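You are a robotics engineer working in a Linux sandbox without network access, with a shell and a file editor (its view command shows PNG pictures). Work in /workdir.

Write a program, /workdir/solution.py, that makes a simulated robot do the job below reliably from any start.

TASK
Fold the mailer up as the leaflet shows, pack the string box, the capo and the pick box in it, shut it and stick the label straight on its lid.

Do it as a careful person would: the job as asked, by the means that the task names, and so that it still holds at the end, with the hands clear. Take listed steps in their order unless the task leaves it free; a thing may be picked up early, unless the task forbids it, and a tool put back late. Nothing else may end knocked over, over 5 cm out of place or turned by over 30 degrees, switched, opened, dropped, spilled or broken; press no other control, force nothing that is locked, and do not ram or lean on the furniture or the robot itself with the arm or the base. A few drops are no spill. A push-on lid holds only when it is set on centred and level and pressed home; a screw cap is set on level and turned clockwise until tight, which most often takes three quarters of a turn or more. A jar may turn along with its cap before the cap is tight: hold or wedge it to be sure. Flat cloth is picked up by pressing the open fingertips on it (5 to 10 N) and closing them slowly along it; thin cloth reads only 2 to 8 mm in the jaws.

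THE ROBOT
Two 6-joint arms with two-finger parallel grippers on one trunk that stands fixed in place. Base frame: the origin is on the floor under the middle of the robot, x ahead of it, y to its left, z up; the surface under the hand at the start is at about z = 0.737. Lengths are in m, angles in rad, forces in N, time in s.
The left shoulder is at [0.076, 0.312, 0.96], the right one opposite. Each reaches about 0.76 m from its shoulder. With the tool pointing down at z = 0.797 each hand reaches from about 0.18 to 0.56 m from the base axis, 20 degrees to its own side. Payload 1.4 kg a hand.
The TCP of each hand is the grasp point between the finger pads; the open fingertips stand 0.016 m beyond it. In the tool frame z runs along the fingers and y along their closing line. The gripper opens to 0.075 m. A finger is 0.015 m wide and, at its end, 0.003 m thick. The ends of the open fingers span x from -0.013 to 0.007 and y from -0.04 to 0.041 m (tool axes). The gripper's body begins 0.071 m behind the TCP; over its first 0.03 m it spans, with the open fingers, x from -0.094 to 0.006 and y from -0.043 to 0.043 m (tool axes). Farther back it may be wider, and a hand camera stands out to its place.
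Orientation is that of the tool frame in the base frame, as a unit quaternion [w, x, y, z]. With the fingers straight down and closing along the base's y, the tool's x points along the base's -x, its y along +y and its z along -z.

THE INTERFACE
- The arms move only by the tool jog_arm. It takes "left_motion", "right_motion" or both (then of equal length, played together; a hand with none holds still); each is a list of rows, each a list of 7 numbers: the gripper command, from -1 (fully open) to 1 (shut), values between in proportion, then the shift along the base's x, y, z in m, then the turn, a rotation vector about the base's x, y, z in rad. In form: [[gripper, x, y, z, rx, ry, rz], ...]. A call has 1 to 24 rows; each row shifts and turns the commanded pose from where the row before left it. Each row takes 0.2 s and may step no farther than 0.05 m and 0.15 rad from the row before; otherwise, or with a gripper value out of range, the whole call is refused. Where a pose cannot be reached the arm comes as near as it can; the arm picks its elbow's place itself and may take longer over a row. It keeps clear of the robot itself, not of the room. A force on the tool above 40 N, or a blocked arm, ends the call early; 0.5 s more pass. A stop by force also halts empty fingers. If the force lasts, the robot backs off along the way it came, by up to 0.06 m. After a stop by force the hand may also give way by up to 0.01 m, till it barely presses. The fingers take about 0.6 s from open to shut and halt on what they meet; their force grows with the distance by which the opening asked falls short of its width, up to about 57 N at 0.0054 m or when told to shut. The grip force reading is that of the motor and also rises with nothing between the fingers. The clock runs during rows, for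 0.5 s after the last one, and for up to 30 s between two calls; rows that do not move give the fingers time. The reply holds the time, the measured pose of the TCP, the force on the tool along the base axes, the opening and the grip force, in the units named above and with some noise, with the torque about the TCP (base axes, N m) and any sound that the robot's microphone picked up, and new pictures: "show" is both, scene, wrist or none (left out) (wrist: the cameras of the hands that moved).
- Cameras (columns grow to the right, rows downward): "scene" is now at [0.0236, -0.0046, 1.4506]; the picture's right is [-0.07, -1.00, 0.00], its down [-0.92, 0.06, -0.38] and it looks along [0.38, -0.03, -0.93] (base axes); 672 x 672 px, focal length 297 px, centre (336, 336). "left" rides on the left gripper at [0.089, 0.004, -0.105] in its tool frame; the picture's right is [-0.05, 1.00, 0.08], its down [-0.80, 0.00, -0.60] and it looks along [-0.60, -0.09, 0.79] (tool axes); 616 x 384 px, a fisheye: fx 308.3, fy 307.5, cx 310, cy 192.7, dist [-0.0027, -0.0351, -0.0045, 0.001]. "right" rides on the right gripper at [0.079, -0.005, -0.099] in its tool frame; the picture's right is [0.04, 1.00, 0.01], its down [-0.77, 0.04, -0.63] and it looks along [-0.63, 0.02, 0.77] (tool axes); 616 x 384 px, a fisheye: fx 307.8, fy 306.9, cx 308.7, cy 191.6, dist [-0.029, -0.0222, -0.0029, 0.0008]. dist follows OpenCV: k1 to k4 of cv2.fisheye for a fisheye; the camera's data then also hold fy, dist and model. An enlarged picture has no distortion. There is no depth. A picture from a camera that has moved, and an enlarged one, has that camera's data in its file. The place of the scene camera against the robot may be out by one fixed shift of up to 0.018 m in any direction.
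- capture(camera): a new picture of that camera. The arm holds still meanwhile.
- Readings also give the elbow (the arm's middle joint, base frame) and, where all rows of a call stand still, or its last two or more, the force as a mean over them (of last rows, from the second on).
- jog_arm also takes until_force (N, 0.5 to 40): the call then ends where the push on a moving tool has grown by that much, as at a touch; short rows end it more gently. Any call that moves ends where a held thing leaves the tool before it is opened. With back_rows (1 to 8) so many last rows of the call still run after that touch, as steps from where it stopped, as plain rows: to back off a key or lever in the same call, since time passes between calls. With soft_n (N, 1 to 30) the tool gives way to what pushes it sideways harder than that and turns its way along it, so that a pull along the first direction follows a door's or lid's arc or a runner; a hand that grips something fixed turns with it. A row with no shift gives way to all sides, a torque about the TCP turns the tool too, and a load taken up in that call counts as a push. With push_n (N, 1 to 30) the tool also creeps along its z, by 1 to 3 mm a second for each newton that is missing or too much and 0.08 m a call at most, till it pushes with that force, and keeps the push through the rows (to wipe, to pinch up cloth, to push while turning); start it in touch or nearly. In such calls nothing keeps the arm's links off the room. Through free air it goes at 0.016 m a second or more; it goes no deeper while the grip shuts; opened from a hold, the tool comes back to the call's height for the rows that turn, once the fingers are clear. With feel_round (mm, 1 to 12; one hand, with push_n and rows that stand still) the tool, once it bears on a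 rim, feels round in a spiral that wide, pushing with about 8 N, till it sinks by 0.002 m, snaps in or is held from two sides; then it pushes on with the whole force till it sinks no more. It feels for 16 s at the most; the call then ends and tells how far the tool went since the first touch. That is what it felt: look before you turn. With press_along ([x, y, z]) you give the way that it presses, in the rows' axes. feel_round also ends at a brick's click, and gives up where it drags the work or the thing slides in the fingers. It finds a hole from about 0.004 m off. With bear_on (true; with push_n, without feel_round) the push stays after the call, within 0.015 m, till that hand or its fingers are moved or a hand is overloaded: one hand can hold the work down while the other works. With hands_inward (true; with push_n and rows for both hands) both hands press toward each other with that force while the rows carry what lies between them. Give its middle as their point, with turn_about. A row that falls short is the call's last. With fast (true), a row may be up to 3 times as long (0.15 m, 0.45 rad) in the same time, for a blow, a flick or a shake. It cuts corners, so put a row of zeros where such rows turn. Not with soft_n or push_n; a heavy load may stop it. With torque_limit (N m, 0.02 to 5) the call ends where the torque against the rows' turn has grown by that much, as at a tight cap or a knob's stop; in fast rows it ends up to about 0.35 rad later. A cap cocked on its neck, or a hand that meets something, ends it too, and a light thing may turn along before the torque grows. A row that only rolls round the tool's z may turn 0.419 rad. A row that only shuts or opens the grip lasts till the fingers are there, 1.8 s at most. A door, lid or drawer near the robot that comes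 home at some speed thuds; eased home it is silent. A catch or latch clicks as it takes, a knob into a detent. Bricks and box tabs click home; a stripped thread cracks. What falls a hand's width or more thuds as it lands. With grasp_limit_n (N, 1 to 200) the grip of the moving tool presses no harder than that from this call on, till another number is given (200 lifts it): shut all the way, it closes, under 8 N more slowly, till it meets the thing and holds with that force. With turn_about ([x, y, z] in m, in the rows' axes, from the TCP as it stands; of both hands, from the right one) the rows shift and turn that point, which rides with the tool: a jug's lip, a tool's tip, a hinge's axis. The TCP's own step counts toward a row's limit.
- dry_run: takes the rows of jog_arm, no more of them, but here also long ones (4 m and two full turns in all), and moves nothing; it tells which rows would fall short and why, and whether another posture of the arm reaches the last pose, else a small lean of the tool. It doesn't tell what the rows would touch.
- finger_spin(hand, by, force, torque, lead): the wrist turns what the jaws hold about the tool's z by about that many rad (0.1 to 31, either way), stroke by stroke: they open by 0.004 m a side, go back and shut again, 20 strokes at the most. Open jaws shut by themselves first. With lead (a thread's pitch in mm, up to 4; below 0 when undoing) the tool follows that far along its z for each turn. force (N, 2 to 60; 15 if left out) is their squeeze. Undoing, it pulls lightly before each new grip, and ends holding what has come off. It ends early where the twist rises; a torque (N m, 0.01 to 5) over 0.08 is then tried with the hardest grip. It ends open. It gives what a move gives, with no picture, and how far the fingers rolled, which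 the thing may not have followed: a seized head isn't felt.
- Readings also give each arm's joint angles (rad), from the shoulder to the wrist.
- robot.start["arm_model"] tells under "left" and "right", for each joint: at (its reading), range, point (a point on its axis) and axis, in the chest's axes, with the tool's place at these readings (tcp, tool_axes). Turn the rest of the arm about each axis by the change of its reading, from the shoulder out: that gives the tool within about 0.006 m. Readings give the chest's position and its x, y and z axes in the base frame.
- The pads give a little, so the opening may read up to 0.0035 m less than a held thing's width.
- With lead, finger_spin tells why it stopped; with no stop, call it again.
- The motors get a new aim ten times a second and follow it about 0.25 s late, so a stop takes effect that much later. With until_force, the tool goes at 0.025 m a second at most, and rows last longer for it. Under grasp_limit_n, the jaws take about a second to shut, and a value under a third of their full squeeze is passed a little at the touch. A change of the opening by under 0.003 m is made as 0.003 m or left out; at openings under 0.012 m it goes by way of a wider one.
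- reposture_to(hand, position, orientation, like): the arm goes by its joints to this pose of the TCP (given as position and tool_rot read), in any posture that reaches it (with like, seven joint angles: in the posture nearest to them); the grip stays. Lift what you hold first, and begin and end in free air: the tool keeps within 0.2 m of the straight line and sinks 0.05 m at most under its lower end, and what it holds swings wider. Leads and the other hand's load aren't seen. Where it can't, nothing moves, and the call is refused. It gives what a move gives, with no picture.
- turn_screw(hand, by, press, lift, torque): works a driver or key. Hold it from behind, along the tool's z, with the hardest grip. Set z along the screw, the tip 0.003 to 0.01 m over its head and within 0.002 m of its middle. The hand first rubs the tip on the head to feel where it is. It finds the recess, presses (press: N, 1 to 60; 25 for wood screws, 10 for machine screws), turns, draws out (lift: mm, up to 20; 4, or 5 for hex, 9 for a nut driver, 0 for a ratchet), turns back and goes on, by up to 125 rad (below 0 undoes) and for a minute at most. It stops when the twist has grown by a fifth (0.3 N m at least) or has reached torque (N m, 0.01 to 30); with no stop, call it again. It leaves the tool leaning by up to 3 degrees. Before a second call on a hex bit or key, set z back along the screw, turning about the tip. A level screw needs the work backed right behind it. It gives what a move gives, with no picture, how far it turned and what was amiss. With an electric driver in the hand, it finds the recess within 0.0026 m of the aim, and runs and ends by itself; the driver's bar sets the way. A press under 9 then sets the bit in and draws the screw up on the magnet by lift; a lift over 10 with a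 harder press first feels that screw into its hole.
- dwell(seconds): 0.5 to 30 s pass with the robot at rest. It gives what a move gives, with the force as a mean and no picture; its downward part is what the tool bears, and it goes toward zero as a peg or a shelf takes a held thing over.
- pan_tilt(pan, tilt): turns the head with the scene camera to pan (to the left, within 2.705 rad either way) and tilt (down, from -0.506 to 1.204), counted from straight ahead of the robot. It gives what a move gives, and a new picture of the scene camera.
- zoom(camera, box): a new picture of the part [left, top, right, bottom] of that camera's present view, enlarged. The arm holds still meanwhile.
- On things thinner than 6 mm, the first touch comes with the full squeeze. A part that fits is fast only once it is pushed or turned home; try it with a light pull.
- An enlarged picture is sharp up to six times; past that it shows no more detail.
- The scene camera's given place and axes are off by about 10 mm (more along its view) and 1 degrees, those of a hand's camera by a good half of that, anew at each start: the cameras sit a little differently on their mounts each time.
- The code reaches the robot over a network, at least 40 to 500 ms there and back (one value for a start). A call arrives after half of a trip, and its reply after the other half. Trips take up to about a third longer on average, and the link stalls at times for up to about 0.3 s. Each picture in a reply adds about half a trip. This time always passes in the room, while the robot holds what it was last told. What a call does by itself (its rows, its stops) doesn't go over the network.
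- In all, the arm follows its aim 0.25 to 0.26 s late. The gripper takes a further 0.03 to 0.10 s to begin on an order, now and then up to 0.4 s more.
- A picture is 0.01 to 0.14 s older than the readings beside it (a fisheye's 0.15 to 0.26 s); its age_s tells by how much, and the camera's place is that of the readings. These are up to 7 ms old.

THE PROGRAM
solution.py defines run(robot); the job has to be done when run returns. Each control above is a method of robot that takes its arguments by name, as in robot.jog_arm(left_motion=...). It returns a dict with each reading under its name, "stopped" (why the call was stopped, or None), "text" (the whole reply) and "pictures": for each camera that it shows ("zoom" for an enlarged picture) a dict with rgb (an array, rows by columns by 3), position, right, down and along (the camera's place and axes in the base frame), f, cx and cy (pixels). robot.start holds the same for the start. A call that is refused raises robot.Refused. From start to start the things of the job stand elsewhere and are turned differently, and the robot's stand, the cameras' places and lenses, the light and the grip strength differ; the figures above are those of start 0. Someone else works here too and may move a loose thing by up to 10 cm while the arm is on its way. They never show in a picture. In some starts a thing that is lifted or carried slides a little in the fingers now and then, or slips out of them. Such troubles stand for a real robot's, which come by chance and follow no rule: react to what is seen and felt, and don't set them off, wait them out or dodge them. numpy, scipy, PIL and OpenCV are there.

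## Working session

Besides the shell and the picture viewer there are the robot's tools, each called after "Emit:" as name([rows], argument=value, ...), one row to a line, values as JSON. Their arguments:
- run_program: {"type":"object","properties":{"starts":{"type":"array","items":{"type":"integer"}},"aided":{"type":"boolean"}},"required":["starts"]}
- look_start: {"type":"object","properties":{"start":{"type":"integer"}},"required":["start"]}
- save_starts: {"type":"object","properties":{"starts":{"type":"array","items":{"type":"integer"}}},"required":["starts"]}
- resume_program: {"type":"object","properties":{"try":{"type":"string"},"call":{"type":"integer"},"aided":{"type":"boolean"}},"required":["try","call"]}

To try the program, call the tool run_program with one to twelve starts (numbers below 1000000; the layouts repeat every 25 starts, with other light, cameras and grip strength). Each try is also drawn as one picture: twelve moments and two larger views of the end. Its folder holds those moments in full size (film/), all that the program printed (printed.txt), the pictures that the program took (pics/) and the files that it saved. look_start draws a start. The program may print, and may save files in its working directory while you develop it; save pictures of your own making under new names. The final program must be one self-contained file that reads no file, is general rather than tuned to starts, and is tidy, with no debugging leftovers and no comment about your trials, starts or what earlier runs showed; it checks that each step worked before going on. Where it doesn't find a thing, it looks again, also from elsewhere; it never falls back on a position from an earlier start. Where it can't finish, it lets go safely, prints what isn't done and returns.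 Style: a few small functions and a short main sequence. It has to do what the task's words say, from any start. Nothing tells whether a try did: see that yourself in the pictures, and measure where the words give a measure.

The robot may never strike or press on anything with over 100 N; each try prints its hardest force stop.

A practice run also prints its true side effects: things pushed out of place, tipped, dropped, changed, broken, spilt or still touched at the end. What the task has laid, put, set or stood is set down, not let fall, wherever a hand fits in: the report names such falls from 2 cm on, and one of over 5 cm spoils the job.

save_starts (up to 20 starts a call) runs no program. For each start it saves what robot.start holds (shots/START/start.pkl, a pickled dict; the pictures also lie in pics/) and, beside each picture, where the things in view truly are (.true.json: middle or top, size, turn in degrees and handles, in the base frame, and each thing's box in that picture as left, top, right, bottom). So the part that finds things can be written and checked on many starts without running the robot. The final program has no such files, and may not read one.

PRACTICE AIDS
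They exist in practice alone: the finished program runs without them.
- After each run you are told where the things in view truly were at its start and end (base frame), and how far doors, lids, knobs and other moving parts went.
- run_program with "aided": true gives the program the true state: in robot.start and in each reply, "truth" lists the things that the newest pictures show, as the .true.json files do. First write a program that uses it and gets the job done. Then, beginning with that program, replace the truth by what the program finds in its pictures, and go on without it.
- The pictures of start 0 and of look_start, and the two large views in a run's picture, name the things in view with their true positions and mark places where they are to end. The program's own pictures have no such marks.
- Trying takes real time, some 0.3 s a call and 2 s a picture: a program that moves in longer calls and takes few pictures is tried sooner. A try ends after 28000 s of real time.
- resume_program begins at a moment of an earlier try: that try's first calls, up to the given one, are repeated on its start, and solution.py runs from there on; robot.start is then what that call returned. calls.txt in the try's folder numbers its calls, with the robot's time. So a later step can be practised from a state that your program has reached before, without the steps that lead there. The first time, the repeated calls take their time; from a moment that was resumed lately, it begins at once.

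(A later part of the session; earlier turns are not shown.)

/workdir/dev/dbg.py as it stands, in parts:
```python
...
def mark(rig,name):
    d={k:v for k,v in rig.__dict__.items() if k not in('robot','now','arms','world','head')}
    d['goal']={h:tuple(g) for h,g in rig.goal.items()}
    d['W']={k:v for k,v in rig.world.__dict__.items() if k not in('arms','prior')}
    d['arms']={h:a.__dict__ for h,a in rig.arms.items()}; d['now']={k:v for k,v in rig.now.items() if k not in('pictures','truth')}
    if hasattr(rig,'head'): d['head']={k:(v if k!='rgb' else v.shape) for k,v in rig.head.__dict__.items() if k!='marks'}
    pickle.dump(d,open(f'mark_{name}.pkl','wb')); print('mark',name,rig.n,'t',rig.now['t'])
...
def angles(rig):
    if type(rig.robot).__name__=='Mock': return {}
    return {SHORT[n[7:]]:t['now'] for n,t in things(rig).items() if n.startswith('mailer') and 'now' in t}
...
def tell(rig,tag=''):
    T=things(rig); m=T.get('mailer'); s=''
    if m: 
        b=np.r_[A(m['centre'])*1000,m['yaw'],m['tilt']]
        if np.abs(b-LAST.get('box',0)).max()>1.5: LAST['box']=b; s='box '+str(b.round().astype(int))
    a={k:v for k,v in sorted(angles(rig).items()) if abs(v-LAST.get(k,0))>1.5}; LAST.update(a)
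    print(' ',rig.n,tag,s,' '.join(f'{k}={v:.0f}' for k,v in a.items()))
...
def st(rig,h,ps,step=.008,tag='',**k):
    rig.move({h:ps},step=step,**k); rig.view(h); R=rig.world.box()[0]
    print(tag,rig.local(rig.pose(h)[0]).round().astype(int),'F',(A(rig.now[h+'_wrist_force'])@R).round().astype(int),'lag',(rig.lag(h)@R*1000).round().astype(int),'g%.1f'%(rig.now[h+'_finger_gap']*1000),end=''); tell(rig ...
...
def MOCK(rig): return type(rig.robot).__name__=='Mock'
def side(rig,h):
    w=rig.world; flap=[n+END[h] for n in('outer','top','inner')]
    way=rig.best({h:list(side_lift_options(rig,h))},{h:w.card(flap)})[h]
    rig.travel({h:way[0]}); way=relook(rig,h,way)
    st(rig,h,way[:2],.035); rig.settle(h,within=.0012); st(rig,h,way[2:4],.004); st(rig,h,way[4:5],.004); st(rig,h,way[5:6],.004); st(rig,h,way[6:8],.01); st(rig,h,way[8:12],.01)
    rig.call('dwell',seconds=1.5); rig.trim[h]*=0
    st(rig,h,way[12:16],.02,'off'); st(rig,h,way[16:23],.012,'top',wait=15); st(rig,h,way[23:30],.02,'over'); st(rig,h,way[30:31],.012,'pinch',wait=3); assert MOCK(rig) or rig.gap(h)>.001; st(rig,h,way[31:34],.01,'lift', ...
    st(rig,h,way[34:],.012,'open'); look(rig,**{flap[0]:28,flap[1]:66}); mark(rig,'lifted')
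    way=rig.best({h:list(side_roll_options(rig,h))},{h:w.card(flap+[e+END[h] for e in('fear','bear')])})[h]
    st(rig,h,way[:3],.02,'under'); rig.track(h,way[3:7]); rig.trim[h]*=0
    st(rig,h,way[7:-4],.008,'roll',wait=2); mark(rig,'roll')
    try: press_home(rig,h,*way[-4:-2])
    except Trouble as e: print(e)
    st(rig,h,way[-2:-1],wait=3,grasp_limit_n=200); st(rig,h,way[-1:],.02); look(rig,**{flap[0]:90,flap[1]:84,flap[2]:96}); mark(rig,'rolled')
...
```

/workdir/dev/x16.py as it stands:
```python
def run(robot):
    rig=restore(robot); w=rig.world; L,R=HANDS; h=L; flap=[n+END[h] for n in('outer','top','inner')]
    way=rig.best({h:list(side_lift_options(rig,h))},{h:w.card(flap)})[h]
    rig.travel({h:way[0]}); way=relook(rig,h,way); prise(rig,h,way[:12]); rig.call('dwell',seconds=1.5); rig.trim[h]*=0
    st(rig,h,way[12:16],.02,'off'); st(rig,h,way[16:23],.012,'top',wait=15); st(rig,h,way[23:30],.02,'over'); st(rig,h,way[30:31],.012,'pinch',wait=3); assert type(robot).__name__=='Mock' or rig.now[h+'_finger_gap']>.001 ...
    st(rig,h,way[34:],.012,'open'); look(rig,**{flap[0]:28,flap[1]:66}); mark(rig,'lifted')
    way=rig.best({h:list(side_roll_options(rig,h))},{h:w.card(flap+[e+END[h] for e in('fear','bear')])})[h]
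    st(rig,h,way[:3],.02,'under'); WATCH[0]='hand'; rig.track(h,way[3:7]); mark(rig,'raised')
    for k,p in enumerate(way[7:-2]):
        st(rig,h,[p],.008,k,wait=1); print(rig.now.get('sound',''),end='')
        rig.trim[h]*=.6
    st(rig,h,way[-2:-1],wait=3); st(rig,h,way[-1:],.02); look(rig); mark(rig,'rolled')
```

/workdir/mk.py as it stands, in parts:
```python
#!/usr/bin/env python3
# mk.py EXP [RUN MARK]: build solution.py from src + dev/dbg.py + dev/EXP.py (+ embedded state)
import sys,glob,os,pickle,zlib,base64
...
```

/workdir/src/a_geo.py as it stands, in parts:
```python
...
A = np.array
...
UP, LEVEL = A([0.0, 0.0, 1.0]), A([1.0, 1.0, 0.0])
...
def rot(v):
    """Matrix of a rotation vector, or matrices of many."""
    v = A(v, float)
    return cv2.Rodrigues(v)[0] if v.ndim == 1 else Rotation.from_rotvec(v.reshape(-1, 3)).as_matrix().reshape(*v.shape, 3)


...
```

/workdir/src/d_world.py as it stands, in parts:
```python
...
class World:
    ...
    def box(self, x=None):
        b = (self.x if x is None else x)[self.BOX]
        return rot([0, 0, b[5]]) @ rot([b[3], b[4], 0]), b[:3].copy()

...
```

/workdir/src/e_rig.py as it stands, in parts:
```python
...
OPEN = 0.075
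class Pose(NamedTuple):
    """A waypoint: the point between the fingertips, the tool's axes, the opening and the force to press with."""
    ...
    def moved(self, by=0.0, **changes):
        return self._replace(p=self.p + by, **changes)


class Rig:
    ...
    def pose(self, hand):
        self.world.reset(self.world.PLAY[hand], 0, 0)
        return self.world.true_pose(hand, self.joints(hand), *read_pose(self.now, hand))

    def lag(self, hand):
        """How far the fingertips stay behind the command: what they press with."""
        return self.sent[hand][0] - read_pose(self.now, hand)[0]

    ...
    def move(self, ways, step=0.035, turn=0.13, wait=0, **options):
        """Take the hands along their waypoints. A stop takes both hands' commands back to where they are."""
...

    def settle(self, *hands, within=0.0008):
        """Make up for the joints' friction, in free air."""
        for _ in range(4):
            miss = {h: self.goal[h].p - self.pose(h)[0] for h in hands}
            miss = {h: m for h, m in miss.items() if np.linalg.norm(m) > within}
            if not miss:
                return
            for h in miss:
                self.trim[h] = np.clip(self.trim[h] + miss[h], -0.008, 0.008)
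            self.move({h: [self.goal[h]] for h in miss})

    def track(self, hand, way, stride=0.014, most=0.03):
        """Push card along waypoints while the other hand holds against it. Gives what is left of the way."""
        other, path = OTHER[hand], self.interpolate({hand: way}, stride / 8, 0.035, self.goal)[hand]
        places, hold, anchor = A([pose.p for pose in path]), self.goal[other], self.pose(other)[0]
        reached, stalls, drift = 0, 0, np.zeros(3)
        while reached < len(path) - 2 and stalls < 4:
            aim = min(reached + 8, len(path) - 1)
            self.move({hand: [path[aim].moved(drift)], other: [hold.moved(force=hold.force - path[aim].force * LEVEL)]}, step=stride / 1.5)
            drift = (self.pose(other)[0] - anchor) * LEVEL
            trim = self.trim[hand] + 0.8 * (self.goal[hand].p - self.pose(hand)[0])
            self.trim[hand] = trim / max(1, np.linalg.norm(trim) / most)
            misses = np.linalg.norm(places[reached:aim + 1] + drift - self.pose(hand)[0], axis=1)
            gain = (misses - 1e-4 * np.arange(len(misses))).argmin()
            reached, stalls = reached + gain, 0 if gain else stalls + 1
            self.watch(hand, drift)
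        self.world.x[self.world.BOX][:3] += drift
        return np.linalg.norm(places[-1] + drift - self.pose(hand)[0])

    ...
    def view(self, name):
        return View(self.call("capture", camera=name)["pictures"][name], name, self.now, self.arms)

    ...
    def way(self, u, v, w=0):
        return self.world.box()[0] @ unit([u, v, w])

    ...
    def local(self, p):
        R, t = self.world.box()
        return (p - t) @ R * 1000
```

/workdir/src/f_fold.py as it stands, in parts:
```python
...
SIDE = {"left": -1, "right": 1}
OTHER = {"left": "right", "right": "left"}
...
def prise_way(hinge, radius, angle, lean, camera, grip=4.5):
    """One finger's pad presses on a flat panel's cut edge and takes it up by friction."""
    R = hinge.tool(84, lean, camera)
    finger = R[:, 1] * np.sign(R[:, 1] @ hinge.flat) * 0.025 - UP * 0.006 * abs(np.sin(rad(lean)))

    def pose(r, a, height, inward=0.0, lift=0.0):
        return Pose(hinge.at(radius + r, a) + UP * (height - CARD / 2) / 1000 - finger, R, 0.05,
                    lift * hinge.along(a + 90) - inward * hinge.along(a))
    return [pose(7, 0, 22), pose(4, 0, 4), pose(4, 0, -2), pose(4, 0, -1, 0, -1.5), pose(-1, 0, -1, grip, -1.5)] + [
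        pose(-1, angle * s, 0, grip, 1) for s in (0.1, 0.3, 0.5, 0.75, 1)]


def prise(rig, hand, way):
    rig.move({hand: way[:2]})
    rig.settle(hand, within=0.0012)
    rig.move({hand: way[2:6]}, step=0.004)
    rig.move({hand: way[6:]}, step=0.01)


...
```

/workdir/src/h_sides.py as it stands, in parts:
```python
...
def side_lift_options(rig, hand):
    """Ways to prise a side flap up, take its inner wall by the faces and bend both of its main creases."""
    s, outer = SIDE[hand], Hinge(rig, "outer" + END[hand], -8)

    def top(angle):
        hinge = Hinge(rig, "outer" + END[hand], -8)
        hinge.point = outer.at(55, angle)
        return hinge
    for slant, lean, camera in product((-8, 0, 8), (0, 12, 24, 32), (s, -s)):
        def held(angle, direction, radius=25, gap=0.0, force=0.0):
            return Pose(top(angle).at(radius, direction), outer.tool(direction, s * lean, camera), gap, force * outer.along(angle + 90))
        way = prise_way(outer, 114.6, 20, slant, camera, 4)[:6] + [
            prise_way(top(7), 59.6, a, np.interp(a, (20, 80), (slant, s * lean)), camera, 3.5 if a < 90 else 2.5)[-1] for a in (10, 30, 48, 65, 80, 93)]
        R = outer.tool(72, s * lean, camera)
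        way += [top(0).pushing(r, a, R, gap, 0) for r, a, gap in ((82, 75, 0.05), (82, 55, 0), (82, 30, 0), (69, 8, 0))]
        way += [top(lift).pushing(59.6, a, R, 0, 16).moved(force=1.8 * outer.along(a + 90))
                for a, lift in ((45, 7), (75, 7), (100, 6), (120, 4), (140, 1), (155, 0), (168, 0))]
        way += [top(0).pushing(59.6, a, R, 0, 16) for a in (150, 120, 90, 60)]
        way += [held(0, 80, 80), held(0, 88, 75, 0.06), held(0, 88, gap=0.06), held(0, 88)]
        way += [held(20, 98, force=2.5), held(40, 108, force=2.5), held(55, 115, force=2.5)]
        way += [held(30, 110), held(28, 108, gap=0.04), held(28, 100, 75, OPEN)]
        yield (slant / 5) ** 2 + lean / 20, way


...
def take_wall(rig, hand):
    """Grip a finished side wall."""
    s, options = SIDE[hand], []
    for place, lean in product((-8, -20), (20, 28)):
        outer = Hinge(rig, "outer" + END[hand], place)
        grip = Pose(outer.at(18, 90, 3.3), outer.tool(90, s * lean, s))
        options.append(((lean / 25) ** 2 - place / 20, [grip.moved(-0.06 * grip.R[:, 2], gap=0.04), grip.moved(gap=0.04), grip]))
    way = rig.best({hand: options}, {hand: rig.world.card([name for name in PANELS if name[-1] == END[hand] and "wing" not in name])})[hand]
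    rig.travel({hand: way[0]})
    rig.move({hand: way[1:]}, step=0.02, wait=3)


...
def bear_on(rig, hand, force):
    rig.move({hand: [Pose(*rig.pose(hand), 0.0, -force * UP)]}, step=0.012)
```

View /tmp/a.png

```bash
cd /workdir && ls runs/063*/film; python3 m.py 063 760 2 'film/*end*' 
```

```text
00_364s.png
01_364s.png
02_387s.png
03_387s.png
04_387s.png
05_387s.png
06_408s.png
07_408s.png
08_408s.png
09_408s.png
10_422s.png
11_422s.pngTraceback (most recent call last):
    fh = fp.fileno()
         ^^^^^^^^^
AttributeError: '_idat' object has no attribute 'fileno'

During handling of the above exception, another exception occurred:

Traceback (most recent call last):
  File "/workdir/m.py", line 22, in <module>
    M.save('/tmp/a.png'); print(d,len(fs),M.size)
    ~~~~~~^^^^^^^^^^^^^^
ValueError: cannot write empty image
```

View /workdir/runs/063_start13/film.png

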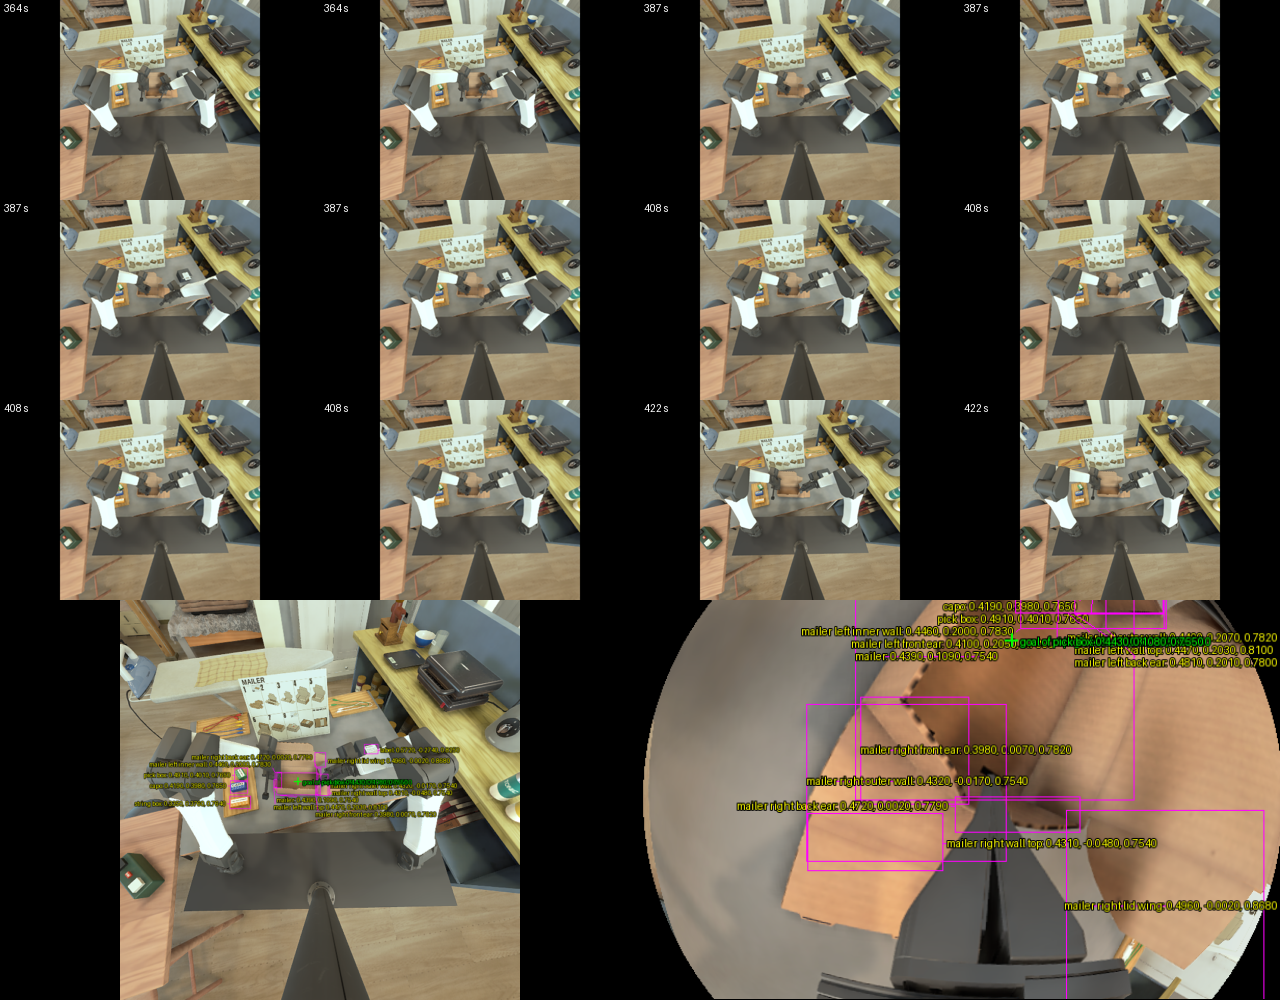

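```bash
cd /workdir && sed -i 's/for place, lean in product((-8, -20), (20, 28)):/for place, lean in product((-24,), (20, 26)):/' src/h_sides.py && ./mo x20 062 ears
```

```text
resume 062_start13 call 270
  plan cost 1.9 room 19 0.0s l d1.8 [-95 -45  76] tilt 20@-90 cam@-90
  plan cost 28.2 room 16 0.0s r d4.2 [195  -8  25] tilt 10@-53 cam@-91
  why r 0 cost 12.6 d4.2 slack 484@33/3 table 10@2/3 robot 19@0/28 card -2@22/6 | [147  -8  50] tilt 36@-64 cam@-101 > [134  -8 101] tilt 33@-106 cam@-84
  plan cost 2.1 room 19 0.0s r d2.1 [131 -32  69] tilt 28@-81 cam@-93
mock calls 82 t 113.59999999999991
```

Emit:
resume_program(try="062_start13", call=270, aided=true)

```text
start 13: the program crashed; ended at 462 s after 33 calls; force stops 0; side effects: pa mailer right inner is still touched; pa mailer left side is still touched; pa mailer left inner is still touched; picture: runs/064_start13/film.png
truly, at the start (base frame, m): mailer middle [0.399, 0.083, 0.751], turned -89.0 degrees; string box middle [0.335, 0.376, 0.764], turned -79.0 degrees; mailer inside top [0.403, 0.083, 0.753], turned -89.0 degrees; capo middle [0.419, 0.398, 0.765], turned -76.0 degrees; pick box middle [0.491, 0.401, 0.765], turned -145.0 degrees; label middle [0.572, -0.274, 0.825], turned -74.0 degrees; mailer right front ear middle [0.313, -0.04, 0.751], turned to -0.0 degrees (shut 90.0, open 0.0); mailer left inner wall middle [0.397, 0.27, 0.751], turned to 0.0 degrees (shut 90.0, open 0.0); mailer left wall top middle [0.398, 0.24, 0.751], turned to 0.0 degrees (shut 90.0, open 0.0); mailer front wall middle [0.31, 0.082, 0.751], turned to 0.0 degrees (shut 90.0, open 0.0); mailer left front ear middle [0.31, 0.204, 0.751], turned to -0.0 degrees (shut 90.0, open 0.0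); mailer left outer wall middle [0.398, 0.209, 0.751], turned to 0.0 degrees (shut 90.0, open 0.0); spares tray middle [0.419, 0.398, 0.755], turned -76.0 degrees; mailer right outer wall middle [0.4, -0.043, 0.751], turned to 0.0 degrees (shut 90.0, open 0.0); mailer right wall top middle [0.401, -0.074, 0.751], turned to 0.0 degrees (shut 90.0, open 0.0); mailer right inner wall middle [0.401, -0.104, 0.751], turned to 0.0 degrees (shut 90.0, open 0.0)
truly, at the end (base frame, m): mailer middle [0.436, 0.112, 0.76], turned -93.0 degrees; string box middle [0.335, 0.376, 0.764], turned -79.0 degrees; mailer inside top [0.44, 0.112, 0.761], turned -93.0 degrees; capo middle [0.419, 0.398, 0.765], turned -76.0 degrees; pick box middle [0.491, 0.401, 0.765], turned -145.0 degrees; label middle [0.572, -0.274, 0.825], turned -74.0 degrees; mailer right inner wall middle [0.428, -0.022, 0.816], turned to 0.4 degrees (shut 90.0, open 0.0); mailer left inner wall middle [0.442, 0.205, 0.78], turned to 91.4 degrees (shut 90.0, open 0.0); mailer left outer wall middle [0.442, 0.212, 0.779], turned to 90.5 degrees (shut 90.0, open 0.0); mailer left wall top middle [0.442, 0.21, 0.806], turned to 89.2 degrees (shut 90.0, open 0.0); mailer right wall top middle [0.428, -0.036, 0.789], turned to 99.0 degrees (shut 90.0, open 0.0); mailer right front ear middle [0.394, 0.013, 0.796], turned to 70.7 degrees (shut 90.0, open 0.0); mailer right outer wall middle [0.429, -0.012, 0.778], turned to 13.3 degrees (shut 90.0, open 0.0); mailer left back ear middle [0.477, 0.207, 0.779], turned to 90.0 degrees (shut 90.0, open 0.0); mailer right back ear middle [0.467, 0.008, 0.797], turned to 69.3 degrees (shut 90.0, open 0.0); mailer front wall middle [0.374, 0.118, 0.787], turned to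 88.1 degrees (shut 90.0, open 0.0)
truly, parts that move: mailer right front ear turns from 90 (shut) to 0 (open) degrees: -0 at the start, -0 to 102.4 on the way, 70.7 at the end; mailer left inner wall turns from 90 (shut) to 0 (open) degrees: 0 at the start, 0 to 95.2 on the way, 91.4 at the end; mailer left wall top turns from 90 (shut) to 0 (open) degrees: 0 at the start, 0 to 89.2 on the way, 89.2 at the end; mailer front wall turns from 90 (shut) to 0 (open) degrees: 0 at the start, 0 to 88.1 on the way, 88.1 at the end; mailer left front ear turns from 90 (shut) to 0 (open) degrees: -0 at the start, -0 to -0 on the way, -0 at the end; mailer left outer wall turns from 90 (shut) to 0 (open) degrees: 0 at the start, 0 to 90.5 on the way, 90.5 at the end; mailer right outer wall turns from 90 (shut) to 0 (open) degrees: 0 at the start, -0.4 to 13.3 on the way, 13.3 at the end; mailer right wall top turns from 90 (shut) to 0 (open) degrees: 0 at the start, -0.3 to 157.7 on the way, 99 at the end
-93   0] bearR=69 fearR=71 front=88 innerL=95 outerL=90 topL=86
      seen 0.87 [432.7 105.7 751.2] -94.2
mark held 275 t 420.5
  plan cost 25.9 room 18 0.0s r d4.2 [195  -8  25] tilt 10@-53 cam@-91
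  why r 0 cost 12.6 d4.2 slack 488@33/3 table 10@2/3 robot 19@0/28 card -2@22/6 | [147  -8  50] tilt 36@-64 cam@-101 > [134  -8 101] tilt 33@-106 cam@-84
  relook 0.95 [-1.5  0.6  0. ]
 [196 -16   2] F [ 0 -1  5] lag [-4  7  6] g49.9  279   bearL=90
 [192  -9   2] F [0 1 5] lag [-3  5  5] g49.9  284   
 [185 -10   3] F [4 1 0] lag [-27  11  11] g50.2  286   
 [185  -9   8] F [3 0 0] lag [-31  14  20] g50.2  288   outerR=2
 [180  -9  36] F [3 1 0] lag [-28  10  17] g49.9  290   innerR=6 outerR=10 topR=7
 [145 -11  64] F [2 0 1] lag [-25   2   5] g49.9  292   innerR=15 outerR=5 topR=55
off [227 -15   5] F [ 1 -2  4] lag [-5  7  5] g0.0  295   back=88 innerR=0 outerR=-0 topR=29
top [129 -14  12] F [ 5 -3 10] lag [-14  -1  -8] g0.0  298   bearR=102 fearR=102 innerR=10 topR=158
over [158 -14  21] F [1 0 0] lag [-4  6  6] g59.8  300   bearR=69 fearR=71 innerR=2 topR=91
pinch [154 -13  22] F [1 2 0] lag [1 5 5] g2.2  302   topR=86
  ! 303 None ['right hand o.. far as the arm can: row 8 (row 8: the arm would meet the other arm; short by 0.004 m and 0.017 rad)']
Traceback (most recent call last):
  File "solution.py", line 1221, in run
    side(rig,R); bear_on(rig,L,0); rig.move({L:[rig.goal[L].moved(gap=.04),rig.goal[L].moved(-.06*rig.goal[L].R[:,2],gap=.04)]},step=.015)
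    ~~~~^^^^^^^
  File "solution.py", line 1207, in side
    st(rig,h,way[12:16],.02,'off'); st(rig,h,way[16:23],.012,'top',wait=15); st(rig,h,way[23:30],.02,'over'); st(rig,h,way[30:31],.012,'pinch',wait=3); assert MOCK(rig) or rig.gap(h)>.001; st(rig,h,way[31:34],.01,'lift',wait=10)
                                                                                                                                                                                             ~~^^^^^^^^^^^^^^^^^^^^^^^^^^^^^^^^^^^^^
  File "solution.py", line 1139, in st
    rig.move({h:ps},step=step,**k); rig.view(h); R=rig.world.box()[0]
    ~~~~~~~~^^^^^^^^^^^^^^^^^^^^^^
  File "solution.py", line 655, in move
    raise Trouble("an arm was stopped on its way")
<run_path>.Trouble: an arm was stopped on its way
```

```bash
cd /workdir && python3 - <<'E'
s=open('src/h_sides.py').read()
s=s.replace('''        way += [held(20, 98, force=2.5), held(40, 108, force=2.5), held(55, 115, force=2.5)]
        way += [held(30, 110), held(28, 108, gap=0.04), held(28, 100, 75, OPEN)]''','''        way += [held(20, 90, force=3), held(40, 92, force=3), held(58, 94, force=3)]
        way += [held(32, 94), held(30, 94, gap=0.04), held(30, 90, 75, OPEN)]''')
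s=s.replace('''    rig.move({hand: [Pose(*rig.pose(hand), 0.0, -force * UP)]}, step=0.012)''','''    """Press the held wall down, with a twist that keeps the mailer's far end on the table too."""
    p, R = rig.pose(hand)
    rig.move({hand: [Pose(p, rot(rig.way(0, -SIDE[hand]) * force * 0.005) @ R, 0.0, -force * UP)]}, step=0.012)''')
open('src/h_sides.py','w').write(s)
s=open('dev/dbg.py').read()
s=s.replace('''    st(rig,h,way[:2],.035); rig.settle(h,within=.0012); st(rig,h,way[2:4],.004); st(rig,h,way[4:5],.004); st(rig,h,way[5:6],.004); st(rig,h,way[6:8],.01); st(rig,h,way[8:12],.01)
''','''    prise(rig,h,way[:12])
''')
open('dev/dbg.py','w').write(s)
E
./mo x20 062 ears
```

```text
resume 062_start13 call 270
  plan cost 1.9 room 19 0.0s l d1.8 [-95 -45  76] tilt 20@-90 cam@-90
  plan cost 12.5 room 19 0.0s r d4.2 [195  -8  25] tilt 10@-53 cam@-91
  why r 0 cost 12.5 d4.2 slack 689@15/2 table 10@2/3 robot 19@0/28 card -2@22/6 | [147  -8  50] tilt 36@-64 cam@-101 > [146  -8 104] tilt 32@-90 cam@-90
  plan cost 5.7 room 19 0.0s r d2.1 [131 -32  69] tilt 28@-81 cam@-93
mock calls 73 t 111.8999999999999
```

Emit:
resume_program(try="062_start13", call=270, aided=true)

```text
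start 13: the program crashed; ended at 457 s after 24 calls; force stops 0; side effects: pa mailer left side is still touched; pa mailer left inner is still touched; pa mailer flap is still touched; picture: runs/065_start13/film.png
truly, at the start (base frame, m): mailer middle [0.399, 0.083, 0.751], turned -89.0 degrees; string box middle [0.335, 0.376, 0.764], turned -79.0 degrees; mailer inside top [0.403, 0.083, 0.753], turned -89.0 degrees; capo middle [0.419, 0.398, 0.765], turned -76.0 degrees; pick box middle [0.491, 0.401, 0.765], turned -145.0 degrees; label middle [0.572, -0.274, 0.825], turned -74.0 degrees; mailer right front ear middle [0.313, -0.04, 0.751], turned to -0.0 degrees (shut 90.0, open 0.0); mailer left inner wall middle [0.397, 0.27, 0.751], turned to 0.0 degrees (shut 90.0, open 0.0); mailer left wall top middle [0.398, 0.24, 0.751], turned to 0.0 degrees (shut 90.0, open 0.0); mailer front wall middle [0.31, 0.082, 0.751], turned to 0.0 degrees (shut 90.0, open 0.0); mailer left front ear middle [0.31, 0.204, 0.751], turned to -0.0 degrees (shut 90.0, open 0.0); mailer left outer wall middle [0.398, 0.209, 0.751], turned to 0.0 degrees (shut 90.0, open 0.0); spares tray middle [0.419, 0.398, 0.755], turned -76.0 degrees; mailer right outer wall middle [0.4, -0.043, 0.751], turned to 0.0 degrees (shut 90.0, open 0.0); mailer right wall top middle [0.401, -0.074, 0.751], turned to 0.0 degrees (shut 90.0, open 0.0); mailer right inner wall middle [0.401, -0.104, 0.751], turned to 0.0 degrees (shut 90.0, open 0.0)
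truly, at the end (base frame, m): mailer middle [0.436, 0.111, 0.751], turned -93.0 degrees; string box middle [0.335, 0.376, 0.764], turned -79.0 degrees; mailer inside top [0.44, 0.11, 0.753], turned -93.0 degrees; capo middle [0.419, 0.398, 0.765], turned -76.0 degrees; pick box middle [0.491, 0.401, 0.765], turned -145.0 degrees; label middle [0.572, -0.274, 0.825], turned -74.0 degrees; mailer left front ear middle [0.406, 0.207, 0.778], turned to 89.9 degrees (shut 90.0, open 0.0); mailer left inner wall middle [0.441, 0.202, 0.779], turned to 92.1 degrees (shut 90.0, open 0.0); mailer left outer wall middle [0.441, 0.208, 0.779], turned to 90.5 degrees (shut 90.0, open 0.0); mailer left wall top middle [0.441, 0.205, 0.806], turned to 88.5 degrees (shut 90.0, open 0.0); mailer right wall top middle [0.427, -0.046, 0.751], turned to 1.1 degrees (shut 90.0, open 0.0); mailer right inner wall middle [0.426, -0.076, 0.752], turned to 0.8 degrees (shut 90.0, open 0.0); mailer right outer wall middle [0.429, -0.015, 0.751], turned to -0.0 degrees (shut 90.0, open 0.0); mailer right front ear middle [0.394, 0.009, 0.778], turned to 70.6 degrees (shut 90.0, open 0.0); mailer right back ear middle [0.467, 0.004, 0.778], turned to 68.7 degrees (shut 90.0, open 0.0); mailer front wall middle [0.374, 0.114, 0.778], turned to 88.0 degrees (shut 90.0, open 0.0)
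truly, parts that move: mailer right front ear turns from 90 (shut) to 0 (open) degrees: -0 at the start, -0 to 70.6 on the way, 70.6 at the end; mailer left inner wall turns from 90 (shut) to 0 (open) degrees: 0 at the start, 0 to 95.1 on the way, 92.1 at the end; mailer left wall top turns from 90 (shut) to 0 (open) degrees: 0 at the start, 0 to 88.5 on the way, 88.5 at the end; mailer front wall turns from 90 (shut) to 0 (open) degrees: 0 at the start, 0 to 88 on the way, 88 at the end; mailer left front ear turns from 90 (shut) to 0 (open) degrees: -0 at the start, -0 to 89.9 on the way, 89.9 at the end; mailer left outer wall turns from 90 (shut) to 0 (open) degrees: 0 at the start, 0 to 90.5 on the way, 90.5 at the end; mailer right outer wall turns from 90 (shut) to 0 (open) degrees: 0 at the start, 0 to 2.1 on the way, -0 at the end; mailer right wall top turns from 90 (shut) to 0 (open) degrees: 0 at the start, -0.3 to 1.1 on the way, 1.1 at the end
  plan cost 1.9 room 19 0.0s l d1.8 [-95 -45  76] tilt 20@-90 cam@-90
  275  box [436 111 751 -93   0] bearR=69 fearL=90 fearR=71 innerL=94 outerL=90 topL=87
      seen 0.86 [432.5 105.7 751.2] -94.2
mark held 275 t 420.6
  plan cost 12.5 room 19 0.0s r d4.2 [195  -8  25] tilt 10@-53 cam@-91
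  why r 0 cost 12.5 d4.2 slack 690@15/2 table 10@2/3 robot 19@0/28 card -2@22/6 | [147  -8  50] tilt 36@-64 cam@-101 > [146  -8 104] tilt 32@-90 cam@-90
  relook 0.91 [-1.7  0.4  0. ]
off [225 -15   4] F [ 2 -1  5] lag [-3  7  5] g0.0  287   front=88
top [117 -20   7] F [ 2 -1  3] lag [-2  5 -3] g0.0  290   
over [156 -16  21] F [1 0 0] lag [-2  7  6] g59.8  292   
pinch [157 -16  21] F [ 0 -1  0] lag [-3  8  6] g0.0  294   
Traceback (most recent call last):
  File "solution.py", line 1223, in run
    side(rig,R); bear_on(rig,L,0); rig.move({L:[rig.goal[L].moved(gap=.04),rig.goal[L].moved(-.06*rig.goal[L].R[:,2],gap=.04)]},step=.015)
    ~~~~^^^^^^^
  File "solution.py", line 1209, in side
    st(rig,h,way[12:16],.02,'off'); st(rig,h,way[16:23],.012,'top',wait=15); st(rig,h,way[23:30],.02,'over'); st(rig,h,way[30:31],.012,'pinch',wait=3); assert MOCK(rig) or rig.gap(h)>.001; st(rig,h,way[31:34],.01,'lift',wait=10)
                                                                                                                                                               ^^^^^^^^^^^^^^^^^^^^^^^^^^^^
AssertionError
```

```bash
cd /workdir && python3 - <<'E'
s=open('src/e_rig.py').read()
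s=s.replace('''    def settle(self''','''    def push(self, hand, way, **options):
        """Move a hand that pushes the card, while the hand that holds the card down pushes back."""
        hold = self.goal[OTHER[hand]]
        self.move({hand: way, OTHER[hand]: [hold.moved(force=hold.force * UP - 0.8 * pose.force * LEVEL) for pose in way]}, **options)

    def settle(self''')
s=s.replace('''        places, hold, anchor = A([pose.p for pose in path]), self.goal[other], self.pose(other)[0]''','''        places, anchor = A([pose.p for pose in path]), self.pose(other)[0]''')
s=s.replace('''self.move({hand: [path[aim].moved(drift)], other: [hold.moved(force=hold.force - path[aim].force * LEVEL)]}, step=stride / 1.5)''','''self.push(hand, [path[aim].moved(drift)], step=stride / 1.5)''')
open('src/e_rig.py','w').write(s)
s=open('src/f_fold.py').read()
s=s.replace('''    rig.move({hand: way[2:6]}, step=0.004)
    rig.move({hand: way[6:]}, step=0.01)''','''    rig.push(hand, way[2:5], step=0.004)
    rig.push(hand, way[5:6], step=0.004)
    rig.push(hand, way[6:], step=0.01)''')
open('src/f_fold.py','w').write(s)
s=open('src/h_sides.py').read()
s=s.replace('''prise_way(outer, 114.6, 20, slant, camera, 4)[:6]''','''prise_way(outer, 114.6, 20, slant, camera, 8)[:6]''')
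s=s.replace('''camera, 3.5 if a < 90 else 2.5)[-1] for a in (10, 30, 48, 65, 80, 93)]''','''camera, grip)[-1]
            for a, grip in ((10, 7), (30, 5.5), (48, 4.5), (65, 4), (80, 3.5), (93, 2.5))]''')
open('src/h_sides.py','w').write(s)
E
./mo x20 062 ears
```

```text
resume 062_start13 call 270
  plan cost 1.9 room 19 0.0s l d1.8 [-95 -45  76] tilt 20@-90 cam@-90
  plan cost 12.5 room 19 0.0s r d4.2 [195  -8  25] tilt 10@-53 cam@-91
  why r 0 cost 12.5 d4.2 slack 689@15/2 table 10@2/3 robot 19@0/28 card -2@22/6 | [147  -8  50] tilt 36@-64 cam@-101 > [146  -8 104] tilt 32@-90 cam@-90
  plan cost 5.7 room 19 0.0s r d2.1 [131 -32  69] tilt 28@-81 cam@-93
mock calls 74 t 112.9999999999999
```

Emit:
resume_program(try="062_start13", call=270, aided=true)

```text
start 13: the program crashed; ended at 456 s after 23 calls; force stops 0; side effects: pa mailer left side is still touched; pa mailer left inner is still touched; picture: runs/066_start13/film.png
truly, at the start (base frame, m): mailer middle [0.399, 0.083, 0.751], turned -89.0 degrees; string box middle [0.335, 0.376, 0.764], turned -79.0 degrees; mailer inside top [0.403, 0.083, 0.753], turned -89.0 degrees; capo middle [0.419, 0.398, 0.765], turned -76.0 degrees; pick box middle [0.491, 0.401, 0.765], turned -145.0 degrees; label middle [0.572, -0.274, 0.825], turned -74.0 degrees; mailer right front ear middle [0.313, -0.04, 0.751], turned to -0.0 degrees (shut 90.0, open 0.0); mailer left inner wall middle [0.397, 0.27, 0.751], turned to 0.0 degrees (shut 90.0, open 0.0); mailer left wall top middle [0.398, 0.24, 0.751], turned to 0.0 degrees (shut 90.0, open 0.0); mailer front wall middle [0.31, 0.082, 0.751], turned to 0.0 degrees (shut 90.0, open 0.0); mailer left front ear middle [0.31, 0.204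, 0.751], turned to -0.0 degrees (shut 90.0, open 0.0); mailer left outer wall middle [0.398, 0.209, 0.751], turned to 0.0 degrees (shut 90.0, open 0.0); spares tray middle [0.419, 0.398, 0.755], turned -76.0 degrees; mailer right outer wall middle [0.4, -0.043, 0.751], turned to 0.0 degrees (shut 90.0, open 0.0); mailer right wall top middle [0.401, -0.074, 0.751], turned to 0.0 degrees (shut 90.0, open 0.0); mailer right inner wall middle [0.401, -0.104, 0.751], turned to 0.0 degrees (shut 90.0, open 0.0)
truly, at the end (base frame, m): mailer middle [0.436, 0.11, 0.751], turned -93.0 degrees; string box middle [0.335, 0.376, 0.764], turned -79.0 degrees; mailer inside top [0.44, 0.11, 0.753], turned -93.0 degrees; capo middle [0.419, 0.398, 0.765], turned -76.0 degrees; pick box middle [0.491, 0.401, 0.765], turned -145.0 degrees; label middle [0.572, -0.274, 0.825], turned -74.0 degrees; mailer left inner wall middle [0.441, 0.201, 0.779], turned to 89.8 degrees (shut 90.0, open 0.0); mailer left outer wall middle [0.441, 0.208, 0.779], turned to 90.5 degrees (shut 90.0, open 0.0); mailer left wall top middle [0.441, 0.204, 0.806], turned to 90.8 degrees (shut 90.0, open 0.0); mailer right wall top middle [0.429, -0.047, 0.751], turned to 1.0 degrees (shut 90.0, open 0.0); mailer right inner wall middle [0.427, -0.077, 0.752], turned to 1.1 degrees (shut 90.0, open 0.0); mailer right outer wall middle [0.43, -0.016, 0.751], turned to -0.0 degrees (shut 90.0, open 0.0); mailer right front ear middle [0.395, 0.008, 0.778], turned to 70.6 degrees (shut 90.0, open 0.0); mailer right back ear middle [0.468, 0.003, 0.778], turned to 68.7 degrees (shut 90.0, open 0.0); mailer front wall middle [0.374, 0.113, 0.778], turned to 88.1 degrees (shut 90.0, open 0.0); mailer left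 lid wing middle [0.501, 0.214, 0.868], turned to -0.8 degrees (shut 90.0, open 0.0)
truly, parts that move: mailer right front ear turns from 90 (shut) to 0 (open) degrees: -0 at the start, -0 to 70.6 on the way, 70.6 at the end; mailer left inner wall turns from 90 (shut) to 0 (open) degrees: 0 at the start, 0 to 95.1 on the way, 89.8 at the end; mailer left wall top turns from 90 (shut) to 0 (open) degrees: 0 at the start, 0 to 90.8 on the way, 90.8 at the end; mailer front wall turns from 90 (shut) to 0 (open) degrees: 0 at the start, 0 to 88.1 on the way, 88.1 at the end; mailer left front ear turns from 90 (shut) to 0 (open) degrees: -0 at the start, -0 to -0 on the way, -0 at the end; mailer left outer wall turns from 90 (shut) to 0 (open) degrees: 0 at the start, 0 to 90.5 on the way, 90.5 at the end; mailer right outer wall turns from 90 (shut) to 0 (open) degrees: 0 at the start, 0 to 1.8 on the way, -0 at the end; mailer right wall top turns from 90 (shut) to 0 (open) degrees: 0 at the start, -0.3 to 1 on the way, 1 at the end
  plan cost 1.9 room 19 0.0s l d1.8 [-95 -45  76] tilt 20@-90 cam@-90
  275  box [435 110 751 -93   0] bearR=69 fearR=71 front=88 innerL=93 outerL=90 topL=88
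      seen 0.85 [432.7 105.6 751.2] -94.4
mark held 275 t 420.4
  plan cost 12.5 room 19 0.0s r d4.2 [195  -8  25] tilt 10@-53 cam@-91
  why r 0 cost 12.5 d4.2 slack 688@15/2 table 10@2/3 robot 19@0/28 card -2@22/6 | [147  -8  50] tilt 36@-64 cam@-101 > [146  -8 104] tilt 32@-90 cam@-90
  relook 0.91 [-1.9  0.5  0. ]
off [227 -16   5] F [ 1 -2  6] lag [-5  8  5] g0.0  286   back=88 innerL=90 topL=91
top [118 -20   7] F [ 2 -1  2] lag [-2  5 -3] g0.0  289   
over [158 -14  21] F [ 0 -1  0] lag [-4  6  6] g59.8  291   
pinch [158 -14  21] F [1 0 0] lag [-3  6  6] g0.0  293   
Traceback (most recent call last):
  File "solution.py", line 1230, in run
    side(rig,R); bear_on(rig,L,0); rig.move({L:[rig.goal[L].moved(gap=.04),rig.goal[L].moved(-.06*rig.goal[L].R[:,2],gap=.04)]},step=.015)
    ~~~~^^^^^^^
  File "solution.py", line 1216, in side
    st(rig,h,way[12:16],.02,'off'); st(rig,h,way[16:23],.012,'top',wait=15); st(rig,h,way[23:30],.02,'over'); st(rig,h,way[30:31],.012,'pinch',wait=3); assert MOCK(rig) or rig.gap(h)>.001; st(rig,h,way[31:34],.01,'lift',wait=10)
                                                                                                                                                               ^^^^^^^^^^^^^^^^^^^^^^^^^^^^
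AssertionError
```

```bash
cd /workdir && python3 - <<'E'
s=open('src/f_fold.py').read()
s=s.replace('''pose(4, 0, -2), pose(4, 0, -1, 0, -1.5), pose(-1, 0, -1, grip, -1.5)]''','''pose(4, 0, -4), pose(4, 0, -2, 0, -4), pose(-1, 0, -2, grip, -4)]''')
open('src/f_fold.py','w').write(s)
s=open('dev/dbg.py').read()
s=s.replace('''    prise(rig,h,way[:12])
''','''    rig.move({h:way[:2]}); rig.settle(h,within=.0012); sp(rig,h,way[2:3],.004); sp(rig,h,way[3:4],.004); sp(rig,h,way[4:5],.004); sp(rig,h,way[5:6],.004); sp(rig,h,way[6:8],.01); sp(rig,h,way[8:12],.01)
''')
s+='''def sp(rig,h,ps,step=.008,tag='',**k):
    rig.push(h,ps,step=step,**k); rig.view(h); R=rig.world.box()[0]
    print(tag,rig.local(rig.pose(h)[0]),'F',(A(rig.now[h+'_wrist_force'])@R).round().astype(int),'lag',(rig.lag(h)@R*1000).round().astype(int),'g%.1f'%(rig.now[h+'_finger_gap']*1000),end=''); tell(rig)
'''
open('dev/dbg.py','w').write(s)
E
./mo x20 062 ears
```

```text
resume 062_start13 call 270
  plan cost 1.9 room 19 0.0s l d1.8 [-95 -45  76] tilt 20@-90 cam@-90
  plan cost 12.5 room 19 0.0s r d4.2 [195  -8  25] tilt 10@-53 cam@-91
  why r 0 cost 12.5 d4.2 slack 689@15/2 table 8@2/3 robot 19@0/28 card -2@22/6 | [147  -8  50] tilt 36@-64 cam@-101 > [146  -8 104] tilt 32@-90 cam@-90
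  plan cost 5.7 room 19 0.0s r d2.1 [131 -32  69] tilt 28@-81 cam@-93
mock calls 83 t 115.09999999999991
```

Emit:
resume_program(try="062_start13", call=270, aided=true)

```text
start 13: the program ran to its end; ended at 559 s after 93 calls; force stops 0; side effects: none; picture: runs/067_start13/film.png
truly, at the start (base frame, m): mailer middle [0.399, 0.083, 0.751], turned -89.0 degrees; string box middle [0.335, 0.376, 0.764], turned -79.0 degrees; mailer inside top [0.403, 0.083, 0.753], turned -89.0 degrees; capo middle [0.419, 0.398, 0.765], turned -76.0 degrees; pick box middle [0.491, 0.401, 0.765], turned -145.0 degrees; label middle [0.572, -0.274, 0.825], turned -74.0 degrees; mailer right front ear middle [0.313, -0.04, 0.751], turned to -0.0 degrees (shut 90.0, open 0.0); mailer left inner wall middle [0.397, 0.27, 0.751], turned to 0.0 degrees (shut 90.0, open 0.0); mailer left wall top middle [0.398, 0.24, 0.751], turned to 0.0 degrees (shut 90.0, open 0.0); mailer front wall middle [0.31, 0.082, 0.751], turned to 0.0 degrees (shut 90.0, open 0.0); mailer left front ear middle [0.31, 0.204, 0.751], turned to -0.0 degrees (shut 90.0, open 0.0); mailer left outer wall middle [0.398, 0.209, 0.751], turned to 0.0 degrees (shut 90.0, open 0.0); spares tray middle [0.419, 0.398, 0.755], turned -76.0 degrees; mailer right outer wall middle [0.4, -0.043, 0.751], turned to 0.0 degrees (shut 90.0, open 0.0); mailer right wall top middle [0.401, -0.074, 0.751], turned to 0.0 degrees (shut 90.0, open 0.0); mailer right inner wall middle [0.401, -0.104, 0.751], turned to 0.0 degrees (shut 90.0, open 0.0)
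truly, at the end (base frame, m): mailer middle [0.435, 0.103, 0.751], turned -93.0 degrees; string box middle [0.335, 0.376, 0.764], turned -79.0 degrees; mailer inside top [0.439, 0.103, 0.753], turned -93.0 degrees; capo middle [0.419, 0.398, 0.765], turned -76.0 degrees; pick box middle [0.491, 0.401, 0.765], turned -145.0 degrees; label middle [0.572, -0.274, 0.825], turned -74.0 degrees; spares tray middle [0.419, 0.398, 0.755], turned -76.0 degrees; mailer left wall top middle [0.441, 0.198, 0.806], turned to 93.0 degrees (shut 90.0, open 0.0); mailer left outer wall middle [0.441, 0.202, 0.779], turned to 89.5 degrees (shut 90.0, open 0.0); mailer left inner wall middle [0.441, 0.195, 0.779], turned to 87.4 degrees (shut 90.0, open 0.0); mailer left lid wing middle [0.502, 0.207, 0.868], turned to -0.8 degrees (shut 90.0, open 0.0); mailer left back ear middle [0.476, 0.196, 0.778], turned to 89.5 degrees (shut 90.0, open 0.0); empty can middle [0.287, -0.679, 0.967], turned -166.0 degrees; mailer front wall middle [0.373, 0.107, 0.778], turned to 87.8 degrees (shut 90.0, open 0.0); empty can middle [0.205, -0.701, 0.967], turned -166.0 degrees; mailer tuck flap middle [0.49, 0.1, 0.949], turned to 0.6 degrees (shut 90.0, open 0.0)
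truly, parts that move: mailer right front ear turns from 90 (shut) to 0 (open) degrees: -0 at the start, -0 to 102.5 on the way, 55.7 at the end; mailer left inner wall turns from 90 (shut) to 0 (open) degrees: 0 at the start, 0 to 95.1 on the way, 87.4 at the end; mailer left wall top turns from 90 (shut) to 0 (open) degrees: 0 at the start, 0 to 93.4 on the way, 93 at the end; mailer front wall turns from 90 (shut) to 0 (open) degrees: 0 at the start, 0 to 88.1 on the way, 87.8 at the end; mailer left front ear turns from 90 (shut) to 0 (open) degrees: -0 at the start, -0 to 90 on the way, 89.5 at the end; mailer left outer wall turns from 90 (shut) to 0 (open) degrees: 0 at the start, 0 to 90.5 on the way, 89.5 at the end; mailer right outer wall turns from 90 (shut) to 0 (open) degrees: 0 at the start, 0 to 16.1 on the way, 2.6 at the end; mailer right wall top turns from 90 (shut) to 0 (open) degrees: 0 at the start, -0.3 to 157.7 on the way, 91.4 at the end
  plan cost 1.9 room 19 0.0s l d1.8 [-95 -45  76] tilt 20@-90 cam@-90
  275  box [436 111 751 -93   0] bearR=69 fearL=90 fearR=71 innerL=93 outerL=90 topL=88
      seen 0.86 [432.3 105.6 751.2] -94.2
mark held 275 t 420.4
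  plan cost 12.5 room 19 0.0s r d4.2 [195  -8  25] tilt 10@-53 cam@-91
  why r 0 cost 12.5 d4.2 slack 690@15/2 table 8@2/3 robot 19@0/28 card -2@22/6 | [147  -8  50] tilt 36@-64 cam@-101 > [146  -8 104] tilt 32@-90 cam@-90
  relook 0.96 [-1.3  0.5  0. ]
 [190.7  -6.2   2.2] F [-1  1  2] lag [-4  6  5] g49.9  283   bearL=90
 [190.6  -6.9   1.3] F [0 0 5] lag [ 4 -2 -4] g49.6  285   
 [183.6  -7.6   2. ] F [ 7 -1  3] lag [-46   7  12] g50.6  287   
 [183.5  -6.8   9.3] F [7 1 0] lag [-55  14  28] g50.6  289   outerR=2
 [178.6  -7.3  36.9] F [5 2 1] lag [-36   7  16] g50.2  291   innerR=8 outerR=9 topR=9
 [145.1 -11.2  63. ] F [5 0 2] lag [-24   2   7] g49.9  293   innerR=14 outerR=5 topR=55
off [227 -16   5] F [ 2 -2  5] lag [-6  8  5] g0.0  296   front=88 innerR=0 outerR=0 topR=30
top [130 -14  12] F [ 6 -3 11] lag [-15  -2  -8] g0.0  299   bearR=102 fearR=102 innerR=10 topR=158
over [157 -13  21] F [ 1 -1  1] lag [-3  5  5] g59.8  301   bearR=69 fearR=71 innerR=2 topR=91
pinch [154 -13  21] F [0 0 0] lag [0 5 5] g2.2  303   topR=86
lift [146 -14  50] F [ 5  1 -7] lag [-43  10  37] g2.2  305  box [436 107 756 -93   3] bearR=71 innerL=89 innerR=-1 outerR=16 topL=92 topR=82
open [150 -16  93] F [1 0 0] lag [-4  8 11] g74.6  307  box [435 107 751 -94   0] innerR=1 topR=86
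  308   
      seen 0.84 [434.3 103.2 751.2] -95.0
mark lifted 308 t 469.0
  plan cost 3.7 room 19 0.0s r d2.1 [131 -32  69] tilt 28@-81 cam@-93
under [123 -22  31] F [ 3 -3  7] lag [-6 10  2] g74.6  310   bearR=69 outerR=-0 topR=118
roll [66  0 17] F [ 1 -1  0] lag [-4  8  6] g39.4  322   outerR=3 topR=92
mark roll 322 t 487.4
a side wall does not click in
 [94  2  6] F [ 1 -1  0] lag [-2  6  3] g30.1  356   fearR=53 innerL=87
 [ 98 -36  73] F [-2  0  0] lag [-6  6 10] g30.1  358   fearR=56 topL=93
  359   
      seen 0.80 [432.2 100.6 751.2] -95.1
mark rolled 359 t 548.8
  363  box [435 103 751 -93   0] lid=6
      seen 0.80 [431.8  98.6 751.2] -94.4
mark tray 363 t 558.1
```

```bash
cd /workdir && python3 - <<'E'
s=open('src/h_sides.py').read()
s=s.replace('''[held(20, 90, force=3), held(40, 92, force=3), held(58, 94, force=3)]''','''[held(20, 94, force=6), held(42, 98, force=6), held(64, 102, force=5)]''')
s=s.replace('''[held(32, 94), held(30, 94, gap=0.04), held(30, 90, 75, OPEN)]''','''[held(34, 100), held(30, 100, gap=0.04), held(30, 92, 75, OPEN)]''')
open('src/h_sides.py','w').write(s)
s=open('dev/dbg.py').read()
s=s.replace('''    rig.move({h:way[:2]}); rig.settle(h,within=.0012); sp(rig,h,way[2:3],.004); sp(rig,h,way[3:4],.004); sp(rig,h,way[4:5],.004); sp(rig,h,way[5:6],.004); sp(rig,h,way[6:8],.01); sp(rig,h,way[8:12],.01)
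''','''    prise(rig,h,way[:12])
''')
s=s.replace('''st(rig,h,way[31:34],.01,'lift',wait=10)
    st(rig,h,way[34:],.012,'open');''','''mark(rig,'pinched'); sp(rig,h,way[31:34],.01,'lift',wait=12)
    sp(rig,h,way[34:],.012,'open'); assert MOCK(rig) or angles(rig)[flap[0]]>15;''')
open('dev/dbg.py','w').write(s)
E
./mo x20 062 ears
```

```text
resume 062_start13 call 270
  plan cost 1.9 room 19 0.0s l d1.8 [-95 -45  76] tilt 20@-90 cam@-90
  plan cost 12.8 room 19 0.0s r d4.2 [195  -8  25] tilt 10@-53 cam@-91
  why r 0 cost 12.5 d4.2 slack 689@15/2 table 8@2/3 robot 19@0/28 card -2@22/6 | [147  -8  50] tilt 36@-64 cam@-101 > [143  -8 104] tilt 32@-93 cam@-89
  plan cost 5.7 room 19 0.0s r d2.1 [131 -32  69] tilt 28@-81 cam@-93
mock calls 74 t 114.59999999999991
```

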